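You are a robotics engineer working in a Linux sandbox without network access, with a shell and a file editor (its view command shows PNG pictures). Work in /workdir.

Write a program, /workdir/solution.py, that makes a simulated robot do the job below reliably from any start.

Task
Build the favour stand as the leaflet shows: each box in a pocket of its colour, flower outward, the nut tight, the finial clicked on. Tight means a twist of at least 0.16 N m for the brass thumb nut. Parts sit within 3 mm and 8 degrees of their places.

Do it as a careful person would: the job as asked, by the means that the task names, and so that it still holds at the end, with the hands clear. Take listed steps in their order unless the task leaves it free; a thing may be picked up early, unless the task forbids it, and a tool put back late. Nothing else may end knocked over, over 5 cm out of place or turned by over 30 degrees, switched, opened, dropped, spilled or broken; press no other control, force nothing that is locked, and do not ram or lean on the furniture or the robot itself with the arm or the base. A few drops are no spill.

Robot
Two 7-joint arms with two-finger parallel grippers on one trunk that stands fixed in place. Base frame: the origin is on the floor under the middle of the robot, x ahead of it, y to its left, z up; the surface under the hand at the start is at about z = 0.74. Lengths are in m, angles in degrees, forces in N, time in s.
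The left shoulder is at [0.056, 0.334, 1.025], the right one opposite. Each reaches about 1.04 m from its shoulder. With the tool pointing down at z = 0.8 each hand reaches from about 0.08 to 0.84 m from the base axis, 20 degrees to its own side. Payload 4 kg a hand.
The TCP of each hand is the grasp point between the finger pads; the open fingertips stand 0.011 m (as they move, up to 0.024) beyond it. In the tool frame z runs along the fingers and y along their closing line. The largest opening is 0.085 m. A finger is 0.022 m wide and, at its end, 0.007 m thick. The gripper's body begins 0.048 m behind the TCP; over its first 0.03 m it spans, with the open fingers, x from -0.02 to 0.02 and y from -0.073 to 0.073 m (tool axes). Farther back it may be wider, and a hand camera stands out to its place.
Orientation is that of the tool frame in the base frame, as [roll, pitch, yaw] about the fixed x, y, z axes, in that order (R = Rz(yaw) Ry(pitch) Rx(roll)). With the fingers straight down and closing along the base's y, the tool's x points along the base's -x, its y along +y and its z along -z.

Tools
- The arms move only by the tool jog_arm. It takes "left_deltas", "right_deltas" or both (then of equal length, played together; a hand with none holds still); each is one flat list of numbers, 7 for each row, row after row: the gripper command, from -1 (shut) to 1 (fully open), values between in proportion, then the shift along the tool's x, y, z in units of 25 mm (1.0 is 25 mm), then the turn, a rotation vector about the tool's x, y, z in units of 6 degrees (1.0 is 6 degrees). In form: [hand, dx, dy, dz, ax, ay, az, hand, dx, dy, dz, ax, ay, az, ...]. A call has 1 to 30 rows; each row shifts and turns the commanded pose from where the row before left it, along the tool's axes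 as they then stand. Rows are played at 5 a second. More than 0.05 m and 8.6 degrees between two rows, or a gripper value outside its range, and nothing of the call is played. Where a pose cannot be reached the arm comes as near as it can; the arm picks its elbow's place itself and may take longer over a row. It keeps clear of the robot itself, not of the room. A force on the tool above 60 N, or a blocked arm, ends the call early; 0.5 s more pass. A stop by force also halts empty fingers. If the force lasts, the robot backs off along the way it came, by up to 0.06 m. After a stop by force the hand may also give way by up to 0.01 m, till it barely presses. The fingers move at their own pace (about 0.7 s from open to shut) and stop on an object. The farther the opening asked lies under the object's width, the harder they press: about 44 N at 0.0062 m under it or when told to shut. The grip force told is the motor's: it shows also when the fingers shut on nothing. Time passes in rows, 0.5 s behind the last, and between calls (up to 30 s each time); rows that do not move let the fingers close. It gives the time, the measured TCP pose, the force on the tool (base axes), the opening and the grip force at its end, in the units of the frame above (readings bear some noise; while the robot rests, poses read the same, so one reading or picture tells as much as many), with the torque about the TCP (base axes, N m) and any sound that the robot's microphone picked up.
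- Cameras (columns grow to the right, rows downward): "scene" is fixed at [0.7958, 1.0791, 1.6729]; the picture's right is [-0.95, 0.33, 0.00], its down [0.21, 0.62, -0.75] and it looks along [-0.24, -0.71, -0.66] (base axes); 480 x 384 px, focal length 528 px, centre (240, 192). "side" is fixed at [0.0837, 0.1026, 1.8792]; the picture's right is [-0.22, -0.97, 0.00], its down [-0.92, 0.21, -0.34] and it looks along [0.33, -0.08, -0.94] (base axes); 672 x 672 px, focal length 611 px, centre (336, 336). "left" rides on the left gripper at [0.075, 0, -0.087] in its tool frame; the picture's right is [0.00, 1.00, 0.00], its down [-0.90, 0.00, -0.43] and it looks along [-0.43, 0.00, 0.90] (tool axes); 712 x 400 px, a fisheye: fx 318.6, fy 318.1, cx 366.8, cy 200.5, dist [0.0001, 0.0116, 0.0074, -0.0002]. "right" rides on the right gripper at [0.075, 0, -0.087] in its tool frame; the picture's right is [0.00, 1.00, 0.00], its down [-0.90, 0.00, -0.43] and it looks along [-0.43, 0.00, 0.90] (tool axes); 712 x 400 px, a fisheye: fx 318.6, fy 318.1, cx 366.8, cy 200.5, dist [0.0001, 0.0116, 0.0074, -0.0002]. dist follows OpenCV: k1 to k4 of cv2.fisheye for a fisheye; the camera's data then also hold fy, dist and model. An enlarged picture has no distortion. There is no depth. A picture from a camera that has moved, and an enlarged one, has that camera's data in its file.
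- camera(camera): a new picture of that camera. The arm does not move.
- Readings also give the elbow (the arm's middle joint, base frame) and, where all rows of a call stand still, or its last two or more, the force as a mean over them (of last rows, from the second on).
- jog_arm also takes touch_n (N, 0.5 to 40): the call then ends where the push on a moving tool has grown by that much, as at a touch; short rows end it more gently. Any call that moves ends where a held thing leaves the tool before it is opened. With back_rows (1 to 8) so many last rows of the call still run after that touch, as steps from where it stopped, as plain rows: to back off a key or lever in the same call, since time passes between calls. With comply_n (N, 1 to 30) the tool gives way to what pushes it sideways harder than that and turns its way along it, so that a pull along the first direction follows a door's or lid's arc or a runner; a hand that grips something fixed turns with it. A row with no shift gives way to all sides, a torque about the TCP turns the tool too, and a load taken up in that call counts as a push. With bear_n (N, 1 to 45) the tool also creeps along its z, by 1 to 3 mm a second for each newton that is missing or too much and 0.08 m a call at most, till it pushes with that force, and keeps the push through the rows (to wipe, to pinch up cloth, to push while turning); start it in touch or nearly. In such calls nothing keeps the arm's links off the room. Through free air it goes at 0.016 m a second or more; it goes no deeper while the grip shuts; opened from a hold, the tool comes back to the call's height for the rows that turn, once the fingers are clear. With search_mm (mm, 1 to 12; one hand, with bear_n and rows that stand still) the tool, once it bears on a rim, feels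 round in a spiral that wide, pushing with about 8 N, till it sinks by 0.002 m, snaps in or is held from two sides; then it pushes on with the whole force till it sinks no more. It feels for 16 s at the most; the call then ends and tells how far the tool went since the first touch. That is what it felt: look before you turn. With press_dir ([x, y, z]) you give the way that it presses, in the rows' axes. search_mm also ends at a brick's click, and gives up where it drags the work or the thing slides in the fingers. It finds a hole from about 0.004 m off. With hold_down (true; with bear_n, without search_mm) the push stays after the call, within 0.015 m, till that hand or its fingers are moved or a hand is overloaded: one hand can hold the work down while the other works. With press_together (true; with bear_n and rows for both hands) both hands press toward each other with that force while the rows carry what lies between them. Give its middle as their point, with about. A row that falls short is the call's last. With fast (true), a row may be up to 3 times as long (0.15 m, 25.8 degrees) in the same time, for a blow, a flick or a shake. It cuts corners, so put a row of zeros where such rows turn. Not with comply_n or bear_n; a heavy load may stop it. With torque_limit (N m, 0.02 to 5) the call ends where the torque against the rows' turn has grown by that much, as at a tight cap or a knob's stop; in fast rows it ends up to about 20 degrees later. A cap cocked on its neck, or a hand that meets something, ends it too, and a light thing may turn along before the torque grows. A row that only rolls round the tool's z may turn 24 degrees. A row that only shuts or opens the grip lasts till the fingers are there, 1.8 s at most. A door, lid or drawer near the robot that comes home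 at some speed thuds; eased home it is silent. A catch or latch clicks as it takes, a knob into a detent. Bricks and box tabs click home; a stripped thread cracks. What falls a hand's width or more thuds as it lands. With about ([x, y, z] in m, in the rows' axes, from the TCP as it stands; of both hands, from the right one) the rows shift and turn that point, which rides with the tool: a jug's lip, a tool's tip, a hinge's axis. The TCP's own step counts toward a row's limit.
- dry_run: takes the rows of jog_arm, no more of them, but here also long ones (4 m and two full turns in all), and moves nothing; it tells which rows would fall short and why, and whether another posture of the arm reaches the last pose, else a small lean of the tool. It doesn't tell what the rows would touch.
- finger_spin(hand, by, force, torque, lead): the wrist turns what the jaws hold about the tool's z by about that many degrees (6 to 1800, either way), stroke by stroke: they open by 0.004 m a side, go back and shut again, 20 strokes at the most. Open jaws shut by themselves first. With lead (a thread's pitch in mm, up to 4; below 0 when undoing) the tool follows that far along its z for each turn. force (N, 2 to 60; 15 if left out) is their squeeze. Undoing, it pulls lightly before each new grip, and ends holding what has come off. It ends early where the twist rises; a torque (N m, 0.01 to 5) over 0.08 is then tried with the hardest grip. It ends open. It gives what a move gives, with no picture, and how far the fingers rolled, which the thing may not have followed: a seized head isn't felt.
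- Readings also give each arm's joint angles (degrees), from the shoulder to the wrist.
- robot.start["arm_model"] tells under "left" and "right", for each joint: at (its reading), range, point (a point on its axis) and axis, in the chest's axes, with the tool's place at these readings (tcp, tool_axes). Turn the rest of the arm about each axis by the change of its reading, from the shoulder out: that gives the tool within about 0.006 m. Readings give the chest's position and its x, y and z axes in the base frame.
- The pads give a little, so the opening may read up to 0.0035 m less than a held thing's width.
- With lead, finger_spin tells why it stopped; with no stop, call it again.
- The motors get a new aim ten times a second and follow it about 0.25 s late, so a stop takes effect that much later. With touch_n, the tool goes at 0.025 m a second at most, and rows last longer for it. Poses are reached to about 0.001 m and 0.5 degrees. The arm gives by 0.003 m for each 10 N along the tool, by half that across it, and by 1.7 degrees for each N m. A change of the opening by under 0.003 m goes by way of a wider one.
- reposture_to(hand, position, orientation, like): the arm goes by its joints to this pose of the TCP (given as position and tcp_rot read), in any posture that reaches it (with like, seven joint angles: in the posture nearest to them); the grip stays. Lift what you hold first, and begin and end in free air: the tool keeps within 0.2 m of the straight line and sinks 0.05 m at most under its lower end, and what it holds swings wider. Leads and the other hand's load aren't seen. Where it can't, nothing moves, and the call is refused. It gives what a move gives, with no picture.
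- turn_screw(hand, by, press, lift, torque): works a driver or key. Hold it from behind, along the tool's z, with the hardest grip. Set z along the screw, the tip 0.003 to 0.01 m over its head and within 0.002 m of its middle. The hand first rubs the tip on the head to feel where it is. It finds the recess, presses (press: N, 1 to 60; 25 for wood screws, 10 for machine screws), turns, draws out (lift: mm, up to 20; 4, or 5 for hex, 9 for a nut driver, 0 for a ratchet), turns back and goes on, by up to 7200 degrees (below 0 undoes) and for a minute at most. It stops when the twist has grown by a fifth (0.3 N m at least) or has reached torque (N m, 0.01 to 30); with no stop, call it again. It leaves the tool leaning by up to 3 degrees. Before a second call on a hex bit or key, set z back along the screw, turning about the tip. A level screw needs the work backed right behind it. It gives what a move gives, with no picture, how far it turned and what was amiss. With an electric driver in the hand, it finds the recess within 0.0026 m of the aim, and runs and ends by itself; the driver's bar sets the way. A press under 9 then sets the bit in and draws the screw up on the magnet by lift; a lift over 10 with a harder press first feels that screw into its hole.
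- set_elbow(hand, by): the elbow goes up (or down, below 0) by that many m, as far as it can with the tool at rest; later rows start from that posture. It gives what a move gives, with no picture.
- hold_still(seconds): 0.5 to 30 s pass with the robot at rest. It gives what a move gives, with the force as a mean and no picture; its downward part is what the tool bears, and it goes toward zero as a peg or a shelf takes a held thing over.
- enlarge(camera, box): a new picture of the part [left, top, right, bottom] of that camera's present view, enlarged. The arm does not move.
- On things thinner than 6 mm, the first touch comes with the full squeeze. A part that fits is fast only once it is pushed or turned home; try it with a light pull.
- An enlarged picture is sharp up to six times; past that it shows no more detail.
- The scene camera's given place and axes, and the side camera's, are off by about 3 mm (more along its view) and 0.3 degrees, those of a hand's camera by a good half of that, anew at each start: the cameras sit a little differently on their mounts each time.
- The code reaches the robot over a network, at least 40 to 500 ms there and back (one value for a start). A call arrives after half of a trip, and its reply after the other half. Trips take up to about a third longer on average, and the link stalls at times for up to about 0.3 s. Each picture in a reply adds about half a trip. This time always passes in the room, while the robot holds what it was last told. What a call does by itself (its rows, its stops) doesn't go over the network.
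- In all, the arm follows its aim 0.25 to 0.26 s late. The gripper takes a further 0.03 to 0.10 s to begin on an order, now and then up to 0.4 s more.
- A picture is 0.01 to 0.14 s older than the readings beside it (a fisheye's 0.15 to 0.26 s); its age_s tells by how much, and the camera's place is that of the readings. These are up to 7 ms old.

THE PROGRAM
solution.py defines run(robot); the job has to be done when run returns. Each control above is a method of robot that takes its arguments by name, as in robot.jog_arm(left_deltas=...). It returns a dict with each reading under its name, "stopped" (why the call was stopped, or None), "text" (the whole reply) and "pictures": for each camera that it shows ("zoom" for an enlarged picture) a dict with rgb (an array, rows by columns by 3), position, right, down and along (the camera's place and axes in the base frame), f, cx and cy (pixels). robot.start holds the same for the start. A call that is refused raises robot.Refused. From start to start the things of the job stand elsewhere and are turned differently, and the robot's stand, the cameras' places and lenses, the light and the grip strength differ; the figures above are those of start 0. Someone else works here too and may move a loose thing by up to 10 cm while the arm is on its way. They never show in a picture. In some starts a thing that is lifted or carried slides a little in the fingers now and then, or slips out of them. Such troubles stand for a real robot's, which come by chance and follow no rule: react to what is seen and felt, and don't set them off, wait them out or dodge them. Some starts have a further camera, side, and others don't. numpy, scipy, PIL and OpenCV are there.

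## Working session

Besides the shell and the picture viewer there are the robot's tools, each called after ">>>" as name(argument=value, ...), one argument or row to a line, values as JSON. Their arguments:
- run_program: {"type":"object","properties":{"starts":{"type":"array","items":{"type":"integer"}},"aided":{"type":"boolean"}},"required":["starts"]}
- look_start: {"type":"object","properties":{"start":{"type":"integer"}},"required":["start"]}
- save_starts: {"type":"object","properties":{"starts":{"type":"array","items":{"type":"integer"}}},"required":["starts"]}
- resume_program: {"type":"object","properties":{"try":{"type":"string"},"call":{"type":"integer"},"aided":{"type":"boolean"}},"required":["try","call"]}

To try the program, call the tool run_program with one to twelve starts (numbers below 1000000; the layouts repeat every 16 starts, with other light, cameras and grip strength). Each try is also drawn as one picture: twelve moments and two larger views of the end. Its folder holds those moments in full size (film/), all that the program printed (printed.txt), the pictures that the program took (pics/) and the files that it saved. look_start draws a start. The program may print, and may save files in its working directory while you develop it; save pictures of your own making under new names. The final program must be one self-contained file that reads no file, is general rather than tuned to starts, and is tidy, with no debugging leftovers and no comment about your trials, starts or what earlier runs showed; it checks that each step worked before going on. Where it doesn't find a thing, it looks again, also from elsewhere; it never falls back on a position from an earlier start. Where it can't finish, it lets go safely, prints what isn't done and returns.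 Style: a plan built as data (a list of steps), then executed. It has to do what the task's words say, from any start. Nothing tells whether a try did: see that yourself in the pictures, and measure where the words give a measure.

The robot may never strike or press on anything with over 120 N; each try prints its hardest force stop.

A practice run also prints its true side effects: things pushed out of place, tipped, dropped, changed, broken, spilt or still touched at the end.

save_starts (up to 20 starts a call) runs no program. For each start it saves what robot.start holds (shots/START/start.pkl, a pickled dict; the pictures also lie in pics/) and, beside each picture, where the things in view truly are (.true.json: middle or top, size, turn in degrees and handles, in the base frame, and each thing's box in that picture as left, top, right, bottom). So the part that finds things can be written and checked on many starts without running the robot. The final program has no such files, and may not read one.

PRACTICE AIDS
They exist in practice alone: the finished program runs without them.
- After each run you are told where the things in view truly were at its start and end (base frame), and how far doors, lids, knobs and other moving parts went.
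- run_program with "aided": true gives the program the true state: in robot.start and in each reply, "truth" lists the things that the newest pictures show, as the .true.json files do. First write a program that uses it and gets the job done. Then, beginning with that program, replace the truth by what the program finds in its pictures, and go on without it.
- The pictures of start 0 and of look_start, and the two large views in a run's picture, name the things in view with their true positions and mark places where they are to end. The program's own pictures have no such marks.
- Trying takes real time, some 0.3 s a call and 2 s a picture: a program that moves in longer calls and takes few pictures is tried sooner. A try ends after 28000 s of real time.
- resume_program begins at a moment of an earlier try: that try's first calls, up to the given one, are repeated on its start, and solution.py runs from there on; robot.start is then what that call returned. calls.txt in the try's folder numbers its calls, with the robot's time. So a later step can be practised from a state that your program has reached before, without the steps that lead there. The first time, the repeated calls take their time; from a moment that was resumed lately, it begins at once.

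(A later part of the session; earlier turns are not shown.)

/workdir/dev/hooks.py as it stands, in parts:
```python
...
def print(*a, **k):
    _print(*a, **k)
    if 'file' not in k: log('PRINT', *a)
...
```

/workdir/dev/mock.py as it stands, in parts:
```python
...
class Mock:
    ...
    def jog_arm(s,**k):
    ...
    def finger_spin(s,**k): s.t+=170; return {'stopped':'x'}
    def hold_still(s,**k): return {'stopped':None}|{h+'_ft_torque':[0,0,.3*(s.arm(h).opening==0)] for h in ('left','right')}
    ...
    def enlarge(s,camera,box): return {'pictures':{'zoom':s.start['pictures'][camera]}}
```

View /workdir/tmp/m1.png

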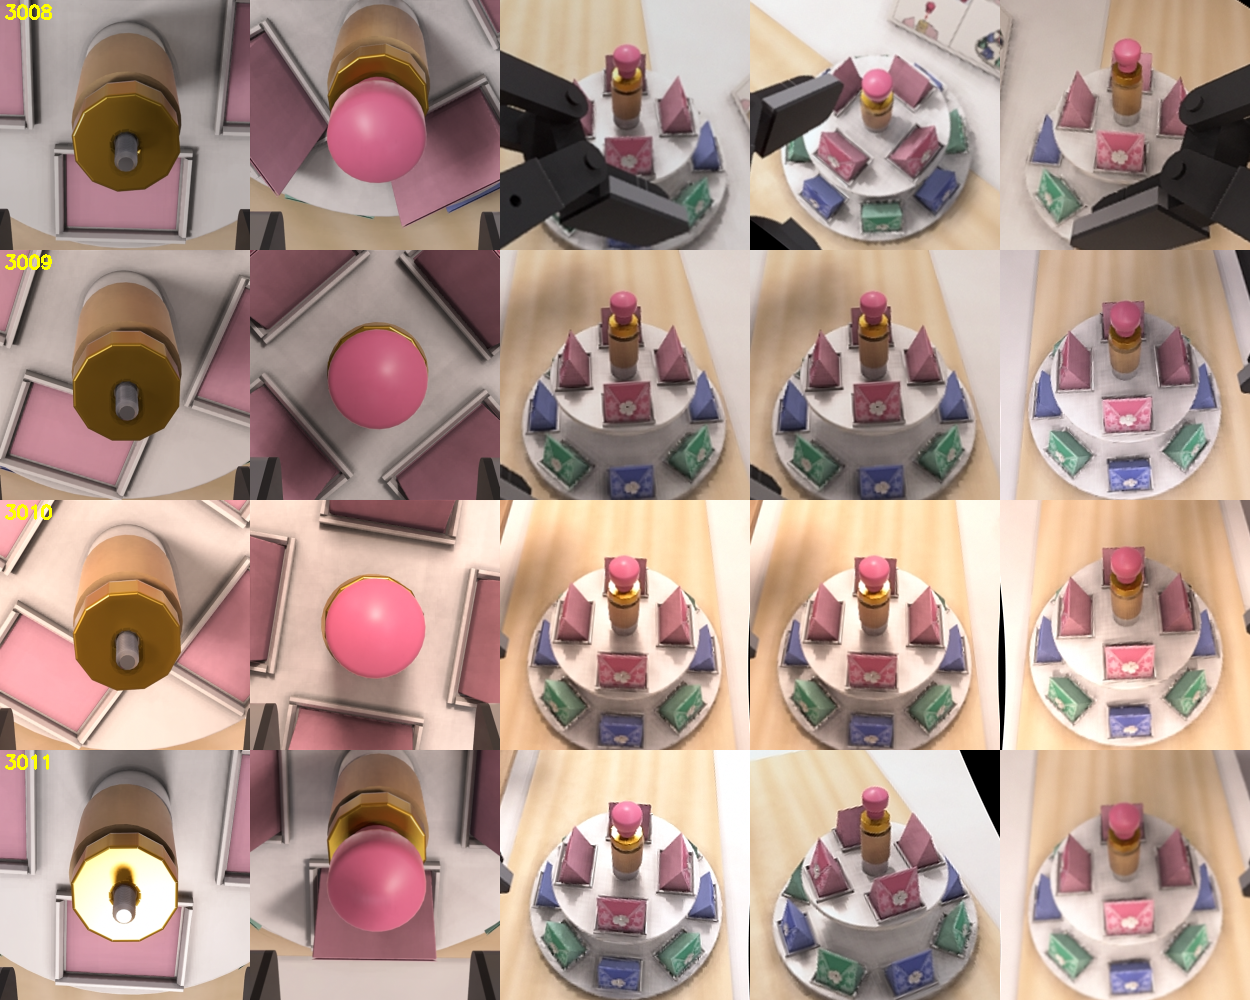

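View /workdir/tmp/m2.png

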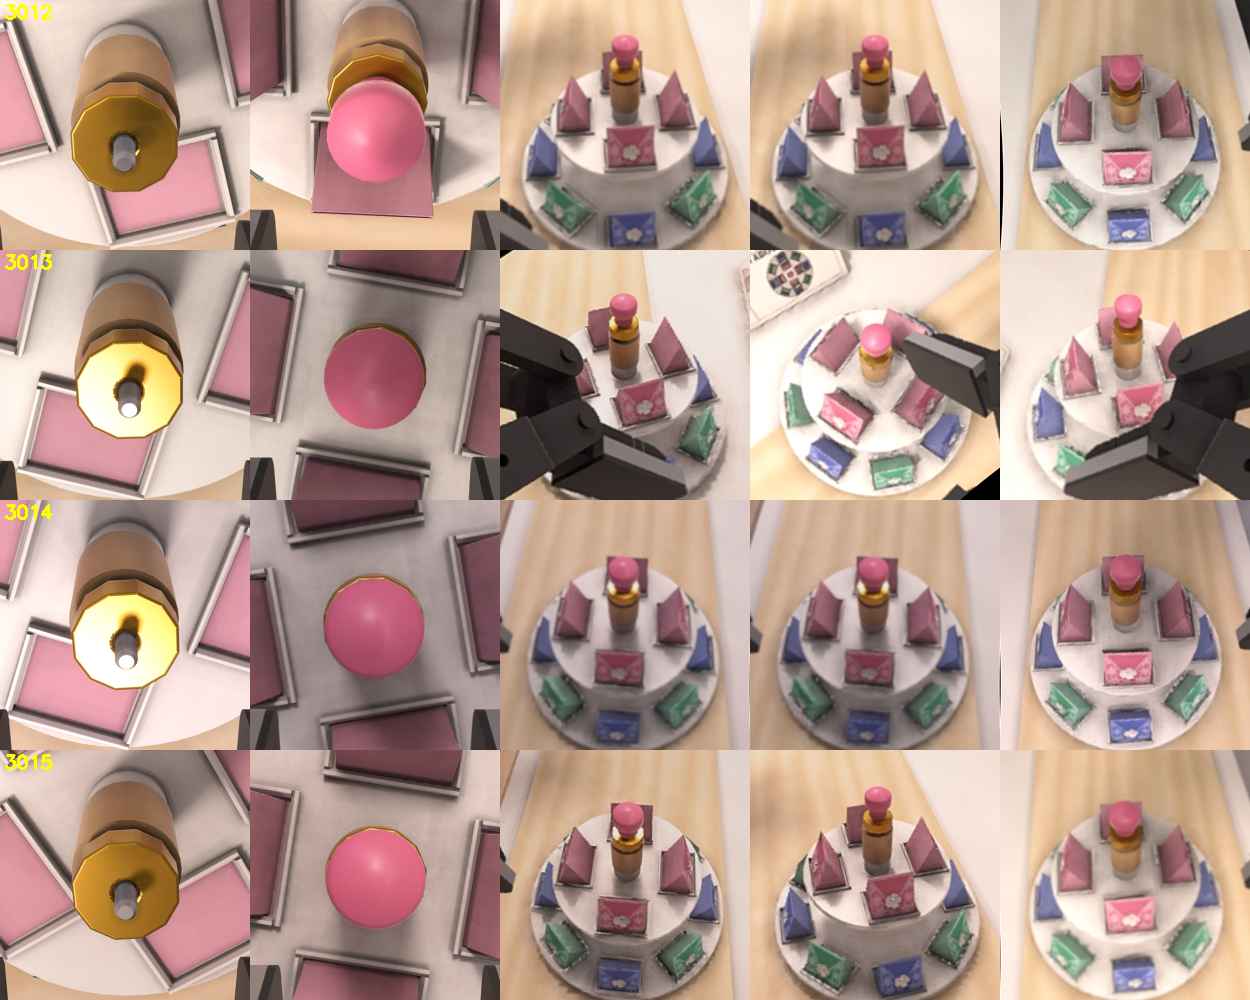

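>>> run_program(
  starts=[3016,3017,3018,3019,3020,3021,3022,3023],
)

```text
start 3016: the program ran to its end; ended at 1507 s after 817 calls; force stops 0; side effects: none; picture: runs/037_start3016/film.png
truly, at the start (base frame, m): favour stand base middle [0.657, -0.096, 0.838], turned 85.0 degrees; upper tier middle [0.593, -0.369, 0.761], turned -90.0 degrees; long pillar middle [0.383, -0.608, 0.777], turned 42.0 degrees; short collar middle [0.434, -0.488, 0.768], turned 20.0 degrees; small blue favour box middle [0.651, 0.103, 0.771], turned -144.0 degrees; small mint favour box middle [0.597, 0.212, 0.771], turned -177.0 degrees; small blue favour box middle [0.712, 0.255, 0.77], turned -118.0 degrees; small mint favour box middle [0.39, 0.003, 0.771], turned 145.0 degrees; small blue favour box middle [0.569, 0.32, 0.771], turned -70.0 degrees; small mint favour box middle [0.585, 0.396, 0.763], turned -105.0 degrees; small blue favour box middle [0.492, 0.149, 0.771], turned -39.0 degrees; small mint favour box middle [0.403, 0.2, 0.771], turned -21.0 degrees; small pink favour box middle [0.376, -0.08, 0.769], turned 105.0 degrees; small pink favour box middle [0.802, -0.468, 0.763], turned -110.0 degrees; small pink favour box middle [0.64, -0.541, 0.771], turned -100.0 degrees; small pink favour box middle [0.486, -0.573, 0.767], turned -147.0 degrees
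truly, at the end (base frame, m): favour stand base middle [0.657, -0.096, 0.838], turned 84.0 degrees; upper tier middle [0.658, -0.097, 0.85], turned -6.0 degrees; long pillar middle [0.656, -0.096, 0.799], turned 119.0 degrees; short collar middle [0.657, -0.095, 0.883], turned 105.0 degrees; small blue favour box middle [0.555, -0.085, 0.785], turned -96.0 degrees; small mint favour box middle [0.593, -0.016, 0.785], turned -141.0 degrees; small blue favour box middle [0.668, 0.006, 0.785], turned 174.0 degrees; small mint favour box middle [0.737, -0.032, 0.785], turned 129.0 degrees; small blue favour box middle [0.647, -0.198, 0.785], turned -6.0 degrees; small mint favour box middle [0.576, -0.161, 0.785], turned -51.0 degrees; small blue favour box middle [0.76, -0.107, 0.785], turned 84.0 degrees; small mint favour box middle [0.721, -0.176, 0.785], turned 39.0 degrees; small pink favour box middle [0.602, -0.09, 0.866], turned -96.0 degrees; small pink favour box middle [0.651, -0.152, 0.866], turned -7.0 degrees; small pink favour box middle [0.663, -0.041, 0.866], turned 174.0 degrees; small pink favour box middle [0.714, -0.103, 0.866], turned 84.0 degrees
Looking again: the nut is not down and tight.
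The nut holds a twist of 0.21 N m.
The favour stand is built.

start 3017: the program ran to its end; ended at 919 s after 387 calls; force stops 0; side effects: none; picture: runs/037_start3017/film.png
truly, at the start (base frame, m): favour stand base middle [0.415, -0.01, 0.838], turned -90.0 degrees; upper tier middle [0.536, -0.271, 0.761], turned -30.0 degrees; long pillar middle [0.547, -0.491, 0.777], turned -77.0 degrees; short collar middle [0.211, -0.395, 0.76], turned 120.0 degrees; small blue favour box middle [0.553, 0.397, 0.771], turned 55.0 degrees; small mint favour box middle [0.622, 0.082, 0.763], turned 157.0 degrees; small blue favour box middle [0.497, 0.251, 0.771], turned 38.0 degrees; small mint favour box middle [0.41, 0.451, 0.768], turned -54.0 degrees; small blue favour box middle [0.652, 0.155, 0.763], turned 137.0 degrees; small mint favour box middle [0.239, 0.454, 0.767], turned -62.0 degrees; small blue favour box middle [0.603, 0.001, 0.763], turned 92.0 degrees; small mint favour box middle [0.222, 0.216, 0.769], turned 130.0 degrees; small pink favour box middle [0.475, 0.185, 0.771], turned -80.0 degrees; small pink favour box middle [0.215, -0.149, 0.768], turned 38.0 degrees; small pink favour box middle [0.343, -0.182, 0.771], turned -178.0 degrees; small pink favour box middle [0.206, -0.227, 0.763], turned -90.0 degrees
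truly, at the end (base frame, m): favour stand base middle [0.415, -0.01, 0.838], turned -90.0 degrees; upper tier middle [0.415, -0.01, 0.85], turned 0.0 degrees; long pillar middle [0.415, -0.01, 0.799], turned -32.0 degrees; short collar middle [0.415, -0.01, 0.883], turned -119.0 degrees; small blue favour box middle [0.416, -0.113, 0.785], turned 0.0 degrees; small mint favour box middle [0.488, -0.082, 0.785], turned 45.0 degrees; small blue favour box middle [0.312, -0.01, 0.785], turned -90.0 degrees; small mint favour box middle [0.342, -0.083, 0.785], turned -45.0 degrees; small blue favour box middle [0.518, -0.01, 0.785], turned 90.0 degrees; small mint favour box middle [0.342, 0.063, 0.785], turned -135.0 degrees; small blue favour box middle [0.415, 0.093, 0.785], turned -180.0 degrees; small mint favour box middle [0.488, 0.063, 0.785], turned 135.0 degrees; small pink favour box middle [0.415, -0.065, 0.866], turned 0.0 degrees; small pink favour box middle [0.415, 0.047, 0.866], turned 179.0 degrees; small pink favour box middle [0.472, -0.01, 0.866], turned 91.0 degrees; small pink favour box middle [0.359, -0.01, 0.866], turned -90.0 degrees
The nut holds a twist of 0.24 N m.
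The favour stand is built.

start 3018: the program ran to its end; ended at 1454 s after 544 calls; force stops 0; side effects: none; picture: runs/037_start3018/film.png
truly, at the start (base frame, m): favour stand base middle [0.465, -0.11, 0.838], turned -90.0 degrees; upper tier middle [0.585, -0.38, 0.761], turned 145.0 degrees; long pillar middle [0.529, -0.598, 0.756], turned -173.0 degrees; short collar middle [0.302, -0.564, 0.764], turned -180.0 degrees; small blue favour box middle [0.516, 0.291, 0.771], turned 81.0 degrees; small mint favour box middle [0.319, 0.278, 0.771], turned -121.0 degrees; small blue favour box middle [0.617, 0.127, 0.768], turned 92.0 degrees; small mint favour box middle [0.276, -0.112, 0.769], turned -27.0 degrees; small blue favour box middle [0.416, 0.347, 0.768], turned -52.0 degrees; small mint favour box middle [0.588, 0.313, 0.771], turned 18.0 degrees; small blue favour box middle [0.448, 0.152, 0.771], turned 41.0 degrees; small mint favour box middle [0.262, 0.16, 0.767], turned -66.0 degrees; small pink favour box middle [0.274, 0.083, 0.769], turned -110.0 degrees; small pink favour box middle [0.359, -0.316, 0.771], turned -71.0 degrees; small pink favour box middle [0.586, -0.613, 0.763], turned -169.0 degrees; small pink favour box middle [0.267, -0.386, 0.768], turned -61.0 degrees
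truly, at the end (base frame, m): favour stand base middle [0.465, -0.11, 0.838], turned -90.0 degrees; upper tier middle [0.466, -0.11, 0.85], turned -90.0 degrees; long pillar middle [0.466, -0.11, 0.799], turned 172.0 degrees; short collar middle [0.465, -0.11, 0.883], turned -85.0 degrees; small blue favour box middle [0.466, -0.212, 0.785], turned 0.0 degrees; small mint favour box middle [0.393, -0.182, 0.785], turned -45.0 degrees; small blue favour box middle [0.464, -0.007, 0.785], turned -179.0 degrees; small mint favour box middle [0.392, -0.038, 0.785], turned -135.0 degrees; small blue favour box middle [0.361, -0.109, 0.785], turned -90.0 degrees; small mint favour box middle [0.537, -0.037, 0.785], turned 135.0 degrees; small blue favour box middle [0.568, -0.109, 0.785], turned 90.0 degrees; small mint favour box middle [0.537, -0.182, 0.785], turned 45.0 degrees; small pink favour box middle [0.465, -0.165, 0.866], turned 0.0 degrees; small pink favour box middle [0.521, -0.109, 0.866], turned 90.0 degrees; small pink favour box middle [0.411, -0.109, 0.866], turned -90.0 degrees; small pink favour box middle [0.466, -0.053, 0.866], turned 179.0 degrees
Looking again: the mint box has left the fingers.
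Looking again: the mint box has left the fingers.
Looking again: the upper tier has left the fingers.
Looking again: the nut has left the fingers.
The nut holds a twist of 0.26 N m.
The favour stand is built.

start 3019: the program ran to its end; ended at 1037 s after 422 calls; force stops 0; side effects: none; picture: runs/037_start3019/film.png
truly, at the start (base frame, m): favour stand base middle [0.587, -0.158, 0.838], turned -10.0 degrees; upper tier middle [0.56, -0.43, 0.761], turned -90.0 degrees; long pillar middle [0.729, -0.558, 0.777], turned -64.0 degrees; short collar middle [0.305, -0.517, 0.76], turned 38.0 degrees; small blue favour box middle [0.65, 0.174, 0.771], turned 111.0 degrees; small mint favour box middle [0.636, 0.295, 0.768], turned 148.0 degrees; small blue favour box middle [0.342, -0.079, 0.771], turned 113.0 degrees; small mint favour box middle [0.38, 0.123, 0.771], turned -148.0 degrees; small blue favour box middle [0.376, 0.301, 0.768], turned -138.0 degrees; small mint favour box middle [0.339, 0.191, 0.771], turned -63.0 degrees; small blue favour box middle [0.52, 0.065, 0.771], turned 175.0 degrees; small mint favour box middle [0.454, 0.347, 0.763], turned -40.0 degrees; small pink favour box middle [0.525, 0.138, 0.771], turned 5.0 degrees; small pink favour box middle [0.733, -0.346, 0.763], turned 175.0 degrees; small pink favour box middle [0.525, -0.619, 0.768], turned -105.0 degrees; small pink favour box middle [0.38, -0.399, 0.771], turned 26.0 degrees
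truly, at the end (base frame, m): favour stand base middle [0.587, -0.158, 0.838], turned -10.0 degrees; upper tier middle [0.587, -0.158, 0.85], turned -10.0 degrees; long pillar middle [0.586, -0.158, 0.799], turned -28.0 degrees; short collar middle [0.587, -0.158, 0.883], turned 171.0 degrees; small blue favour box middle [0.486, -0.14, 0.785], turned -100.0 degrees; small mint favour box middle [0.503, -0.218, 0.785], turned -55.0 degrees; small blue favour box middle [0.57, -0.259, 0.785], turned -10.0 degrees; small mint favour box middle [0.671, -0.099, 0.785], turned 125.0 degrees; small blue favour box middle [0.604, -0.056, 0.785], turned 170.0 degrees; small mint favour box middle [0.528, -0.074, 0.785], turned -145.0 degrees; small blue favour box middle [0.688, -0.176, 0.785], turned 80.0 degrees; small mint favour box middle [0.647, -0.243, 0.785], turned 35.0 degrees; small pink favour box middle [0.532, -0.148, 0.866], turned -100.0 degrees; small pink favour box middle [0.597, -0.103, 0.866], turned 170.0 degrees; small pink favour box middle [0.643, -0.168, 0.866], turned 79.0 degrees; small pink favour box middle [0.577, -0.212, 0.866], turned -10.0 degrees
Looking again: the long pillar has left the fingers.
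The nut holds a twist of 0.24 N m.
The favour stand is built.

start 3020: the program ran to its end; ended at 1208 s after 529 calls; force stops 0; side effects: none; picture: runs/037_start3020/film.png
truly, at the start (base frame, m): favour stand base middle [0.415, -0.06, 0.838], turned -90.0 degrees; upper tier middle [0.46, -0.33, 0.761], turned -90.0 degrees; long pillar middle [0.666, -0.394, 0.777], turned -176.0 degrees; short collar middle [0.402, -0.598, 0.76], turned -49.0 degrees; small blue favour box middle [0.4, 0.257, 0.771], turned -37.0 degrees; small mint favour box middle [0.594, -0.016, 0.763], turned 24.0 degrees; small blue favour box middle [0.283, 0.45, 0.763], turned -80.0 degrees; small mint favour box middle [0.458, 0.388, 0.77], turned -43.0 degrees; small blue favour box middle [0.24, 0.048, 0.771], turned 57.0 degrees; small mint favour box middle [0.64, 0.077, 0.763], turned 124.0 degrees; small blue favour box middle [0.254, 0.337, 0.771], turned 92.0 degrees; small mint favour box middle [0.544, 0.285, 0.771], turned -100.0 degrees; small pink favour box middle [0.217, 0.244, 0.768], turned 45.0 degrees; small pink favour box middle [0.306, -0.383, 0.771], turned -163.0 degrees; small pink favour box middle [0.211, -0.496, 0.767], turned 173.0 degrees; small pink favour box middle [0.519, -0.515, 0.768], turned 144.0 degrees
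truly, at the end (base frame, m): favour stand base middle [0.414, -0.06, 0.838], turned -90.0 degrees; upper tier middle [0.414, -0.059, 0.85], turned -90.0 degrees; long pillar middle [0.414, -0.06, 0.799], turned -93.0 degrees; short collar middle [0.414, -0.059, 0.883], turned 107.0 degrees; small blue favour box middle [0.415, -0.162, 0.785], turned 0.0 degrees; small mint favour box middle [0.488, 0.013, 0.785], turned 135.0 degrees; small blue favour box middle [0.312, -0.06, 0.785], turned -90.0 degrees; small mint favour box middle [0.488, -0.133, 0.785], turned 45.0 degrees; small blue favour box middle [0.518, -0.06, 0.785], turned 90.0 degrees; small mint favour box middle [0.341, -0.131, 0.785], turned -45.0 degrees; small blue favour box middle [0.414, 0.044, 0.785], turned 180.0 degrees; small mint favour box middle [0.342, 0.014, 0.785], turned -135.0 degrees; small pink favour box middle [0.358, -0.06, 0.866], turned -89.0 degrees; small pink favour box middle [0.47, -0.059, 0.866], turned 90.0 degrees; small pink favour box middle [0.415, -0.115, 0.866], turned 0.0 degrees; small pink favour box middle [0.415, -0.004, 0.866], turned -180.0 degrees
Looking again: the blue box has left the fingers.
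Looking again: the blue box has left the fingers.
The nut holds a twist of 0.32 N m.
The favour stand is built.

start 3021: the program ran to its end; ended at 1564 s after 820 calls; force stops 0; side effects: none; picture: runs/037_start3021/film.png
truly, at the start (base frame, m): favour stand base middle [0.515, 0.09, 0.838], turned -90.0 degrees; upper tier middle [0.622, -0.174, 0.761], turned -116.0 degrees; long pillar middle [0.514, -0.4, 0.755], turned 1.0 degrees; short collar middle [0.474, -0.228, 0.768], turned 53.0 degrees; small blue favour box middle [0.484, 0.407, 0.771], turned -63.0 degrees; small mint favour box middle [0.766, 0.41, 0.763], turned -142.0 degrees; small blue favour box middle [0.719, 0.251, 0.763], turned 71.0 degrees; small mint favour box middle [0.336, 0.41, 0.771], turned 92.0 degrees; small blue favour box middle [0.543, 0.478, 0.771], turned 0.0 degrees; small mint favour box middle [0.496, 0.324, 0.771], turned 107.0 degrees; small blue favour box middle [0.581, 0.384, 0.771], turned 97.0 degrees; small mint favour box middle [0.413, 0.261, 0.771], turned -170.0 degrees; small pink favour box middle [0.605, 0.279, 0.771], turned 126.0 degrees; small pink favour box middle [0.32, -0.297, 0.768], turned 108.0 degrees; small pink favour box middle [0.321, -0.161, 0.768], turned 165.0 degrees; small pink favour box middle [0.387, -0.32, 0.771], turned -96.0 degrees
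truly, at the end (base frame, m): favour stand base middle [0.515, 0.09, 0.838], turned -91.0 degrees; upper tier middle [0.515, 0.09, 0.85], turned -93.0 degrees; long pillar middle [0.515, 0.089, 0.799], turned 103.0 degrees; short collar middle [0.515, 0.09, 0.883], turned -97.0 degrees; small blue favour box middle [0.517, 0.193, 0.785], turned 179.0 degrees; small mint favour box middle [0.59, 0.162, 0.785], turned 134.0 degrees; small blue favour box middle [0.514, -0.012, 0.785], turned -1.0 degrees; small mint favour box middle [0.442, 0.018, 0.785], turned -45.0 degrees; small blue favour box middle [0.618, 0.09, 0.785], turned 89.0 degrees; small mint favour box middle [0.588, 0.017, 0.785], turned 44.0 degrees; small blue favour box middle [0.412, 0.092, 0.785], turned -91.0 degrees; small mint favour box middle [0.443, 0.164, 0.785], turned -136.0 degrees; small pink favour box middle [0.513, 0.034, 0.866], turned -3.0 degrees; small pink favour box middle [0.46, 0.094, 0.866], turned -93.0 degrees; small pink favour box middle [0.571, 0.088, 0.866], turned 87.0 degrees; small pink favour box middle [0.518, 0.146, 0.866], turned 177.0 degrees
Looking again: the nut is not down and tight.
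The nut holds a twist of 0.21 N m.
The favour stand is built.

start 3022: the program ran to its end; ended at 972 s after 385 calls; force stops 0; side effects: none; picture: runs/037_start3022/film.png
truly, at the start (base frame, m): favour stand base middle [0.465, -0.11, 0.838], turned -90.0 degrees; upper tier middle [0.614, -0.42, 0.76], turned 13.0 degrees; long pillar middle [0.376, -0.468, 0.785], turned 117.0 degrees; short collar middle [0.692, -0.19, 0.76], turned -78.0 degrees; small blue favour box middle [0.647, -0.082, 0.763], turned -75.0 degrees; small mint favour box middle [0.433, 0.114, 0.771], turned -162.0 degrees; small blue favour box middle [0.547, 0.343, 0.769], turned 174.0 degrees; small mint favour box middle [0.694, 0.24, 0.763], turned 158.0 degrees; small blue favour box middle [0.328, 0.07, 0.771], turned 5.0 degrees; small mint favour box middle [0.273, 0.322, 0.769], turned -173.0 degrees; small blue favour box middle [0.628, 0.316, 0.767], turned 8.0 degrees; small mint favour box middle [0.573, 0.101, 0.771], turned -95.0 degrees; small pink favour box middle [0.717, 0.001, 0.763], turned -169.0 degrees; small pink favour box middle [0.455, -0.574, 0.767], turned -12.0 degrees; small pink favour box middle [0.26, -0.301, 0.763], turned -89.0 degrees; small pink favour box middle [0.566, -0.575, 0.767], turned 28.0 degrees
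truly, at the end (base frame, m): favour stand base middle [0.465, -0.11, 0.838], turned -90.0 degrees; upper tier middle [0.465, -0.11, 0.85], turned 90.0 degrees; long pillar middle [0.465, -0.11, 0.799], turned -124.0 degrees; short collar middle [0.465, -0.11, 0.883], turned -59.0 degrees; small blue favour box middle [0.568, -0.111, 0.785], turned 90.0 degrees; small mint favour box middle [0.539, -0.183, 0.785], turned 45.0 degrees; small blue favour box middle [0.464, -0.213, 0.785], turned 0.0 degrees; small mint favour box middle [0.392, -0.037, 0.785], turned -135.0 degrees; small blue favour box middle [0.465, -0.007, 0.785], turned -180.0 degrees; small mint favour box middle [0.392, -0.183, 0.785], turned -45.0 degrees; small blue favour box middle [0.362, -0.11, 0.785], turned -90.0 degrees; small mint favour box middle [0.538, -0.037, 0.785], turned 135.0 degrees; small pink favour box middle [0.466, -0.167, 0.866], turned 0.0 degrees; small pink favour box middle [0.41, -0.109, 0.866], turned -90.0 degrees; small pink favour box middle [0.522, -0.109, 0.866], turned 90.0 degrees; small pink favour box middle [0.465, -0.054, 0.866], turned 180.0 degrees
The nut holds a twist of 0.23 N m.
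The favour stand is built.

start 3023: the program ran to its end; ended at 974 s after 389 calls; force stops 0; side effects: none; picture: runs/037_start3023/film.png
truly, at the start (base frame, m): favour stand base middle [0.415, 0.04, 0.838], turned -90.0 degrees; upper tier middle [0.432, -0.203, 0.761], turned 87.0 degrees; long pillar middle [0.609, -0.342, 0.756], turned 87.0 degrees; short collar middle [0.338, -0.448, 0.76], turned -169.0 degrees; small blue favour box middle [0.282, 0.257, 0.771], turned 55.0 degrees; small mint favour box middle [0.413, 0.425, 0.771], turned 48.0 degrees; small blue favour box middle [0.48, 0.239, 0.771], turned -161.0 degrees; small mint favour box middle [0.503, 0.498, 0.767], turned -169.0 degrees; small blue favour box middle [0.58, 0.339, 0.767], turned 128.0 degrees; small mint favour box middle [0.528, 0.441, 0.771], turned -177.0 degrees; small blue favour box middle [0.636, 0.204, 0.763], turned 65.0 degrees; small mint favour box middle [0.412, 0.535, 0.763], turned 139.0 degrees; small pink favour box middle [0.304, 0.407, 0.771], turned 133.0 degrees; small pink favour box middle [0.623, -0.149, 0.763], turned 152.0 degrees; small pink favour box middle [0.249, -0.251, 0.771], turned -7.0 degrees; small pink favour box middle [0.317, -0.376, 0.771], turned 83.0 degrees
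truly, at the end (base frame, m): favour stand base middle [0.415, 0.04, 0.838], turned -90.0 degrees; upper tier middle [0.415, 0.04, 0.85], turned 90.0 degrees; long pillar middle [0.415, 0.04, 0.799], turned -24.0 degrees; short collar middle [0.415, 0.04, 0.883], turned -52.0 degrees; small blue favour box middle [0.416, 0.143, 0.785], turned -180.0 degrees; small mint favour box middle [0.488, -0.032, 0.785], turned 45.0 degrees; small blue favour box middle [0.518, 0.039, 0.785], turned 90.0 degrees; small mint favour box middle [0.488, 0.113, 0.785], turned 135.0 degrees; small blue favour box middle [0.312, 0.04, 0.785], turned -89.0 degrees; small mint favour box middle [0.342, -0.033, 0.785], turned -45.0 degrees; small blue favour box middle [0.415, -0.064, 0.785], turned 0.0 degrees; small mint favour box middle [0.342, 0.113, 0.785], turned -135.0 degrees; small pink favour box middle [0.471, 0.04, 0.866], turned 89.0 degrees; small pink favour box middle [0.415, 0.096, 0.866], turned 180.0 degrees; small pink favour box middle [0.415, -0.016, 0.866], turned 0.0 degrees; small pink favour box middle [0.359, 0.041, 0.866], turned -90.0 degrees
The nut holds a twist of 0.27 N m.
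The favour stand is built.
```

```bash
cd /workdir && cmp solution.py tmp/final_036.py && dev/py dev/ends.py 037_start3016 037_start3017 037_start3018 037_start3019 && cp tmp/m.png tmp/m1.png && dev/py dev/ends.py 037_start3020 037_start3021 037_start3022 037_start3023 && cp tmp/m.png tmp/m2.png; for r in 036_start3011 036_start3014 036_start3015 037_start3016 037_start3020 037_start3021; do echo == $r; grep finger_spin runs/$r/calls.txt | tr '\n' ';'; echo; done; cat dev/hooks.py | head -80
```

```text
== 036_start3011
288 608.2 s finger_spin;289 679.2 s finger_spin;290 744.2 s finger_spin;340 803.5 s finger_spin;390 864.2 s finger_spin;440 923.4 s finger_spin;
== 036_start3014
353 768.8 s finger_spin;354 840.9 s finger_spin;355 893.5 s finger_spin;
== 036_start3015
391 830.7 s finger_spin;392 890.2 s finger_spin;393 953.0 s finger_spin;
== 037_start3016
267 601.4 s finger_spin;268 673.5 s finger_spin;269 738.9 s finger_spin;319 803.0 s finger_spin;369 867.0 s finger_spin;419 930.7 s finger_spin;469 996.4 s finger_spin;558 1134.0 s finger_spin;608 1198.6 s finger_spin;658 1262.5 s finger_spin;
== 037_start3020
372 827.9 s finger_spin;373 888.9 s finger_spin;374 951.5 s finger_spin;
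== 037_start3021
255 572.1 s finger_spin;256 644.2 s finger_spin;257 708.0 s finger_spin;307 777.2 s finger_spin;357 844.9 s finger_spin;407 912.8 s finger_spin;457 980.6 s finger_spin;546 1123.0 s finger_spin;596 1191.8 s finger_spin;646 1259.7 s finger_spin;696 1329.1 s finger_spin;


# ======================= DEV HOOKS (practice only) =======================
import pickle as _pk, time as _time, traceback as _tb, sys as _sys
_LOG = open('log.txt', 'w'); _N = [0]; _JOB = [None]
np.set_printoptions(precision=4, suppress=True, linewidth=200)
def log(*a):
    t = _JOB[0].link.readings['t'] if _JOB[0] else 0
    print(f'{t:.0f}', *a, file=_LOG, flush=True)
_print = print
def print(*a, **k):
    _print(*a, **k)
    if 'file' not in k: log('PRINT', *a)
def _r(x, n=1): return np.round(np.asarray(x, float), n).tolist()
def _state():
    j = _JOB[0]
    return dict(things=[(t.kind.name, t.pose.copy(), t.built) for t in j.things], board=j.board, room=[s.corners for s in j.room], twist=j.twist,
                arms={a.name: dict(mount=a.camera.mount, white=a.camera.white, dazzled=a.camera.dazzled, hold=a.hold, opening=a.opening, parked=a.parked,
                                   load=j.things.index(a.load) if a.load in j.things else None) for a in j.arms})
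_call = Link.call; _CALLS = [0]
def _call2(self, control, **kw):
    try: r = _call(self, control, **kw)
    except self.robot.Refused as e:
        log('REFUSED', control, e); raise
    _CALLS[0] += 1
    if control not in ('camera', 'enlarge'):
        h = kw.get('hand') or ('left' if 'left_deltas' in kw else 'right')
        if control == 'hold_still': h = next((a.name for a in _JOB[0].arms if not a.parked), h)
        ex = {k: v for k, v in kw.items() if k in ('touch_n', 'bear_n', 'search_mm', 'torque_limit')}
        more = {k: v for k, v in r.items() if not k.startswith(('left', 'right', 'chest', 'stopped in')) and k not in ('t', 'text', 'pictures', 'truth', 'arm_model', 'stopped')}
        err = _r((np.array(r[h + '_position']) - kw['position']) * 1e3) if 'position' in kw else ''
        dq = int(abs(np.array(r[h + '_joint angles']) - kw['like']).max()) if 'like' in kw else ''
        log('   .', _CALLS[0], control[:4], h[0], len(kw.get(h + '_deltas', [])) // 7 or '', ex or '', r[h + '_position'], err, dq, [int(q) for q in r[h + '_joint angles']], 'F', r[h + '_contact_force'], 'Tz', r[h + '_ft_torque'][2], 'w', r[h + '_gripper_width'], r[h + '_gripper_force'], (r['stopped'] or '')[:90], more or '')
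    self.last_reply = r
    return r
Link.call = _call2
_view = Arm.view
def _view2(self, picture):
    v = _view(self, picture); v.id = _N[0]
    tag = [f.name for f in _tb.extract_stack() if f.name in vars(Job)][-2:]
    z = dict(picture, hand=self.name, tcp=self.pose, tag='/'.join(tag), width=self.width, call=_CALLS[0],
             truth=getattr(self.link, 'last_reply', self.link.readings).get('truth'), state=_state() if _JOB[0] else None)
    _pk.dump(z, open(f'z{_N[0]:03d}.pkl', 'wb')); _N[0] += 1
    log('   pic', v.id, z['tag'])
    return v
Arm.view = _view2
_init = Job.__init__
def _init2(self, robot):
    _pk.dump({k: v for k, v in robot.start.items()}, open('start.pkl', 'wb')); _init(self, robot); _JOB[0] = self
Job.__init__ = _init2
def _desc(t): return f'{t.kind.name}{_r(t.middle, 4)}t{angle(t.pose[:3, 2], [0, 0, 1]):.1f}y{np.degrees(np.arctan2(t.pose[1, 1], t.pose[0, 1])):.0f}'
_fit = fit; _QUIET = [0]
def fit(things, views, others, axes, shifts, turns, reaches=COARSE):
    r = _fit(things, views, others, axes, shifts, turns, reaches)
    if not _QUIET[0]:
        d = inv(axes) @ r.motion @ axes
        log('   fit', things[0].kind.name, len(things), [v.id for v in views], 'd', _r(d[:3, 3] * 1e3, 2), _r(rotation_between(np.eye(4), d)), 'sup', round(r.support, 2), r.count)
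    return r
_fh = find_in_hand
def find_in_hand(thing, tool, view, others):
    _QUIET[0] = 1; r = _fh(thing, tool, view, others); _QUIET[0] = 0
    pads = tool @ shift(z=0.012); m = inv(pads) @ r[0].pose @ inv(thing.pose) @ pads
    log('   hand', thing.kind.name, view.id, _r(m[:3, 3] * 1e3), _r(rotation_between(np.eye(4), m)), 'sup', round(r[1], 2)); return r
_fp = find_parts
def find_parts(*a):
    _QUIET[0] = 1; t0 = _time.process_time(); r = _fp(*a); _QUIET[0] = 0
    log('FOUND', len(r), f'cpu {_time.process_time() - t0:.1f}', ' '.join(_desc(t) for t in r)); return r
def _wrap(name, show=lambda self, a, r: ''):
    f = getattr(Job, name)
    def g(self, *a, **k):
        t0 = _time.process_time(); r = f(self, *a, **k); log(name.upper(), f'cpu {_time.process_time() - t0:.1f}', show(self, a, r)); return r
    setattr(Job, name, g)
_wrap('choose', lambda s, a, r: f'{r[0].arm.name} {_desc(r[0].thing)} grasp {[id(g) for g in r[0].thing.kind.grasps+r[0].thing.kind.rough_grasps].index(id(r[0].grasp))} cost {r[0].cost:.1f} open {r[0].opening} -> {_r(r[1][:3, 3], 3)} {r[2]}')
_wrap('examine', lambda s, a, r: f'{bool(r)} {_desc(a[0].thing)}')
_wrap('pick_up')
_wrap('lookout', lambda s, a, r: f'{_r((r.pose - a[1].pose)[:3, 3], 3)}')
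_wrap('seat_load', lambda s, a, r: f'{r}')
_wrap('lower', lambda s, a, r: f'{r} err {_r((a[0].load.pose - a[2])[:3, 3] * 1e3, 2)}')
_wrap('confirm', lambda s, a, r: f'{_desc(a[1])} misfit {_r(min(misfit(a[1], s.built(a[2].parent)[0].pose @ x) for x in a[2].seats) * np.array([1e3, 1]))}')
_wrap('set_aside')
```

View /workdir/tmp/m1.png

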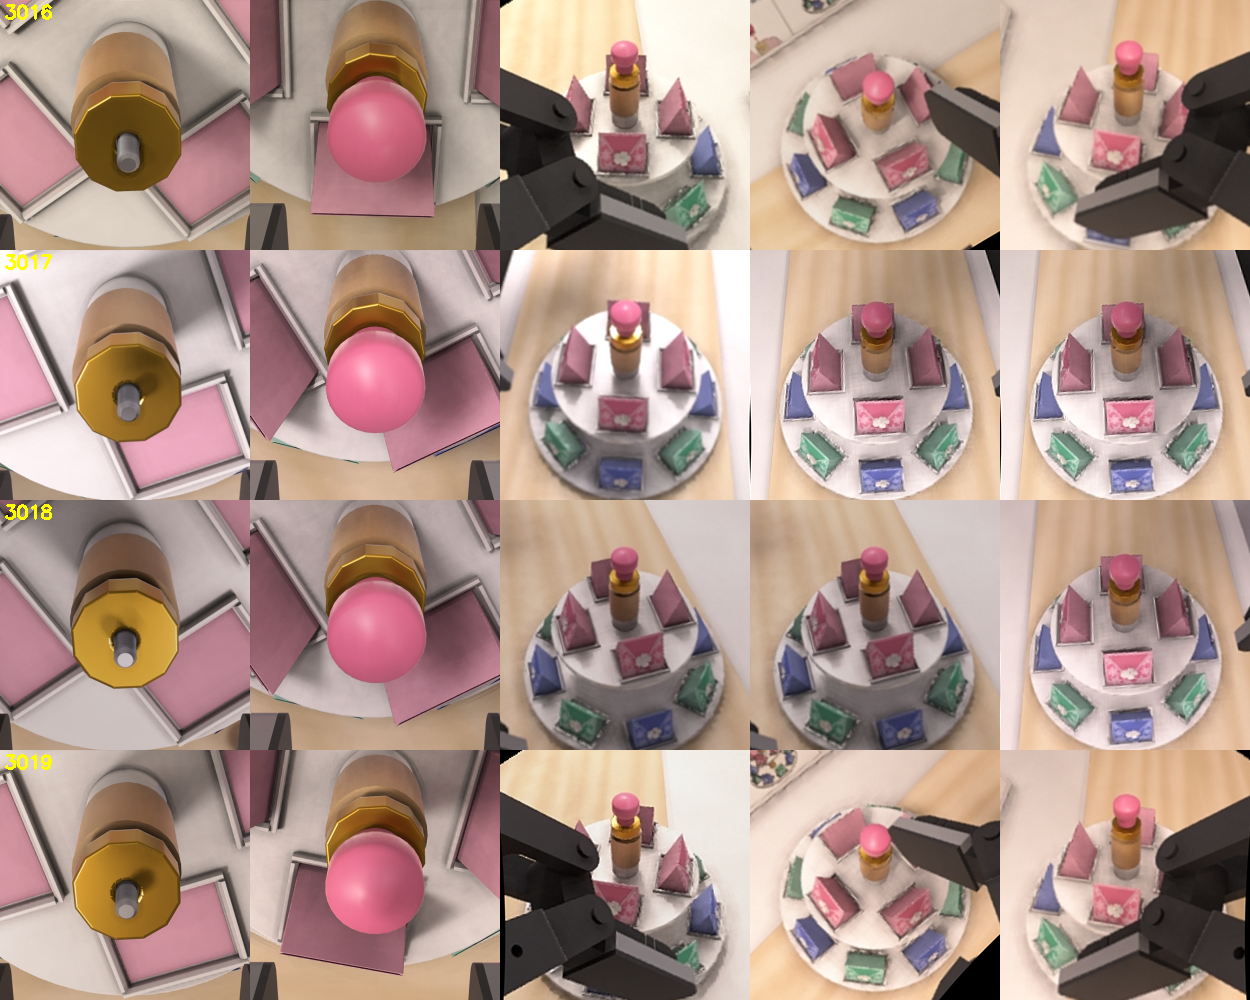

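View /workdir/tmp/m2.png

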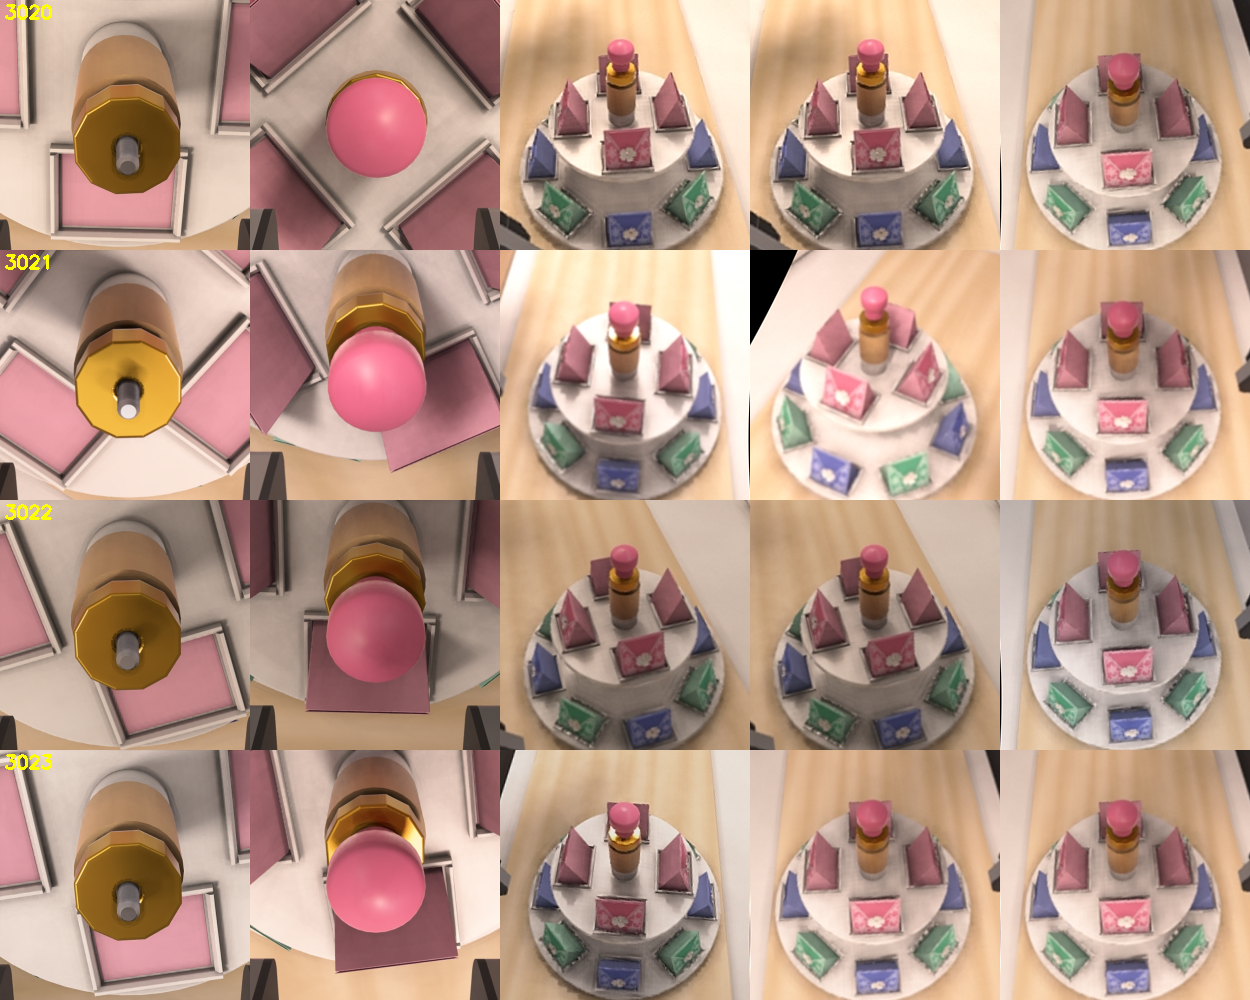

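```bash
cd /workdir && cat > solution.py <<'E'
import numpy as np
def run(robot):
    s=robot.start
    h=min(('left','right'),key=lambda h:s[h+'_position'][2])
    def show(tag,r):
        print(tag,round(r['t'],1),r[h+'_position'],r[h+'_tcp_rot'],'F',r[h+'_contact_force'],'T',r[h+'_ft_torque'],'w',r[h+'_gripper_width'],r[h+'_gripper_force'],r.get('stopped'),r.get('heard') or '')
    def tq(n=3): 
        return [robot.hold_still(seconds=0.5)[h+'_ft_torque'][2] for _ in range(n)]
    show('start',s); print('free',tq(8))
    for k in range(2):
        r=robot.finger_spin(hand=h,by=1800,lead=1,torque=0.21); show('spin',r); print(r['text'][:400]); print('free',tq(4))
        r=robot.jog_arm(**{h+'_deltas':[-1,0,0,0,0,0,0]}); show('grip',r)
        for i in range(12):
            r=robot.jog_arm(**{h+'_deltas':[-1,0,0,0,0,0,0.05]}); print(i,r[h+'_tcp_rot'][2],r[h+'_gripper_width'],r[h+'_gripper_force'],r[h+'_contact_force'],tq())
        robot.enlarge(camera=h,box=[280,170,450,340])
E
```

```text
(no output)
```

>>> resume_program(
  try="037_start3021",
  call=256,
)

```text
start 3021: the program ran to its end; ended at 854 s after 118 calls; force stops 0; side effects: favour nut is still touched; picture: runs/038_start3021/film.png
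truly, at the start (base frame, m): favour stand base middle [0.515, 0.09, 0.838], turned -90.0 degrees; upper tier middle [0.622, -0.174, 0.761], turned -116.0 degrees; long pillar middle [0.514, -0.4, 0.755], turned 1.0 degrees; short collar middle [0.474, -0.228, 0.768], turned 53.0 degrees; small blue favour box middle [0.484, 0.407, 0.771], turned -63.0 degrees; small mint favour box middle [0.766, 0.41, 0.763], turned -142.0 degrees; small blue favour box middle [0.719, 0.251, 0.763], turned 71.0 degrees; small mint favour box middle [0.336, 0.41, 0.771], turned 92.0 degrees; small blue favour box middle [0.543, 0.478, 0.771], turned 0.0 degrees; small mint favour box middle [0.496, 0.324, 0.771], turned 107.0 degrees; small blue favour box middle [0.581, 0.384, 0.771], turned 97.0 degrees; small mint favour box middle [0.413, 0.261, 0.771], turned -170.0 degrees; small pink favour box middle [0.605, 0.279, 0.771], turned 126.0 degrees; small pink favour box middle [0.32, -0.297, 0.768], turned 108.0 degrees; small pink favour box middle [0.321, -0.161, 0.768], turned 165.0 degrees; small pink favour box middle [0.387, -0.32, 0.771], turned -96.0 degrees
truly, at the end (base frame, m): favour stand base middle [0.515, 0.09, 0.838], turned -90.0 degrees; upper tier middle [0.515, 0.09, 0.85], turned -90.0 degrees; long pillar middle [0.515, 0.089, 0.799], turned 105.0 degrees; short collar middle [0.515, 0.09, 0.883], turned -38.0 degrees; small blue favour box middle [0.516, 0.193, 0.785], turned 180.0 degrees; small mint favour box middle [0.589, 0.163, 0.785], turned 135.0 degrees; small blue favour box middle [0.515, -0.012, 0.785], turned -1.0 degrees; small mint favour box middle [0.443, 0.017, 0.785], turned -45.0 degrees; small blue favour box middle [0.618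, 0.091, 0.785], turned 90.0 degrees; small mint favour box middle [0.588, 0.018, 0.785], turned 45.0 degrees; small blue favour box middle [0.413, 0.09, 0.785], turned -90.0 degrees; small mint favour box middle [0.443, 0.163, 0.785], turned -135.0 degrees; small pink favour box middle [0.605, 0.279, 0.771], turned 125.0 degrees; small pink favour box middle [0.318, -0.297, 0.768], turned 106.0 degrees; small pink favour box middle [0.319, -0.161, 0.768], turned 167.0 degrees; small pink favour box middle [0.387, -0.32, 0.771], turned -96.0 degrees
]
left_contact_force: [0.9, -0.2, -0.6]
left_mean force: [0.01, -0.12, 0.05]
left_ft_torque: [0.01, 0.0, 0.02]
left_gripper_width: 0.0574
left_gripper_force: 0.0
left_joint angles: [-11.1, -18.4, -0.4, 122.0, -5.9, 52.1, 13.2]
left_elbow: [-0.0733, 0.3117, 1.4231]
right_position: [0.5152, 0.0896, 0.9304]
right_tcp_rot
free [0.0, -0.02, 0.0, 0.02]
grip 723.9 [0.5152, 0.0896, 0.9305] [-179.4, 0.2, 64.7] F [-0.4, -0.2, 0.5] T [-0.01, -0.02, 0.02] w 0.0286 31.8 None 
0 64.7 0.0286 31.3 [-0.3, 0.4, 0.7] [0.01, 0.0, 0.0]
1 64.4 0.0286 31.9 [0.5, 0.0, -0.2] [0.05, 0.03, 0.03]
2 64.0 0.0286 32.1 [0.1, -0.1, 0.2] [0.06, 0.05, 0.04]
3 63.8 0.0286 32.0 [0.1, -0.6, -0.1] [0.0, 0.03, -0.04]
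4 63.5 0.0286 32.0 [0.3, -0.6, 0.0] [0.01, 0.07, 0.0]
5 63.1 0.0286 32.2 [1.7, 0.3, -0.6] [0.06, 0.03, 0.05]
6 62.9 0.0286 32.1 [0.1, 0.1, -0.4] [0.03, 0.01, 0.0]
7 62.6 0.0286 32.1 [-0.2, 0.0, -0.8] [0.04, 0.08, 0.03]
8 62.2 0.0286 31.5 [-0.1, 0.6, 0.4] [0.03, 0.07, 0.04]
9 62.0 0.0286 31.5 [0.0, 0.1, -0.8] [0.07, 0.04, 0.05]
10 61.7 0.0286 31.4 [0.9, 0.4, 0.9] [0.05, 0.04, 0.01]
11 61.3 0.0286 31.4 [0.1, 0.3, -0.2] [0.05, 0.05, 0.03]
spin 792.3 [0.5149, 0.0899, 0.9305] [-179.6, 0.5, 37.9] F [1.1, 0.0, 0.5] T [0.01, -0.03, 0.0] w 0.0441 0.1 the twist at the wrist rose to the torque asked for 
t: 792.3
left_position: [0.3601, 0.3597, 1.0696]
left_tcp_rot: [179.9, -24.9, 0.0]
left_contact_force: [0.4, 0.4, 0.0]
left_mean force: [0.06, -0.13, 0.05]
left_ft_torque: [0.0, 0.02, 0.02]
left_gripper_width: 0.0574
left_gripper_force: 0.1
left_joint angles: [-11.1, -18.4, -0.4, 122.0, -5.9, 52.1, 13.2]
left_elbow: [-0.0733, 0.3117, 1.4231]
right_position: [0.5149, 0.0899, 0.9305]
right_tcp_rot: 
free [0.01, 0.0, 0.01, 0.0]
grip 798.3 [0.5149, 0.0899, 0.9305] [-179.7, 0.5, 37.9] F [0.5, 0.5, -0.1] T [-0.03, -0.02, 0.02] w 0.0289 31.8 None 
0 37.5 0.0289 31.8 [0.1, 0.1, 0.3] [0.03, 0.04, 0.05]
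1 37.5 0.0289 32.0 [-0.1, -0.2, -0.2] [0.03, 0.04, 0.02]
2 37.0 0.0289 32.6 [-0.6, 0.3, -0.3] [0.08, 0.02, 0.05]
3 36.6 0.0289 31.8 [-0.7, -0.5, 0.2] [0.05, 0.02, 0.03]
4 36.5 0.0289 31.8 [-0.5, -0.4, 0.7] [0.04, 0.05, 0.04]
5 36.1 0.0289 32.2 [0.1, 0.3, 0.2] [0.01, 0.07, 0.06]
6 35.7 0.0289 31.9 [-1.4, 0.9, -0.1] [0.04, 0.05, 0.02]
7 35.7 0.0289 31.5 [-0.4, -0.1, 0.1] [0.1, 0.06, 0.05]
8 35.3 0.0289 32.1 [0.1, 1.1, 0.2] [0.08, 0.02, 0.04]
9 34.9 0.0289 31.6 [0.1, 0.0, -1.0] [0.06, 0.08, 0.01]
10 34.8 0.0289 31.6 [-0.2, 0.1, 0.1] [0.02, 0.01, 0.06]
11 34.4 0.0289 32.2 [-0.4, 0.7, 0.5] [0.06, 0.04, 0.01]
```

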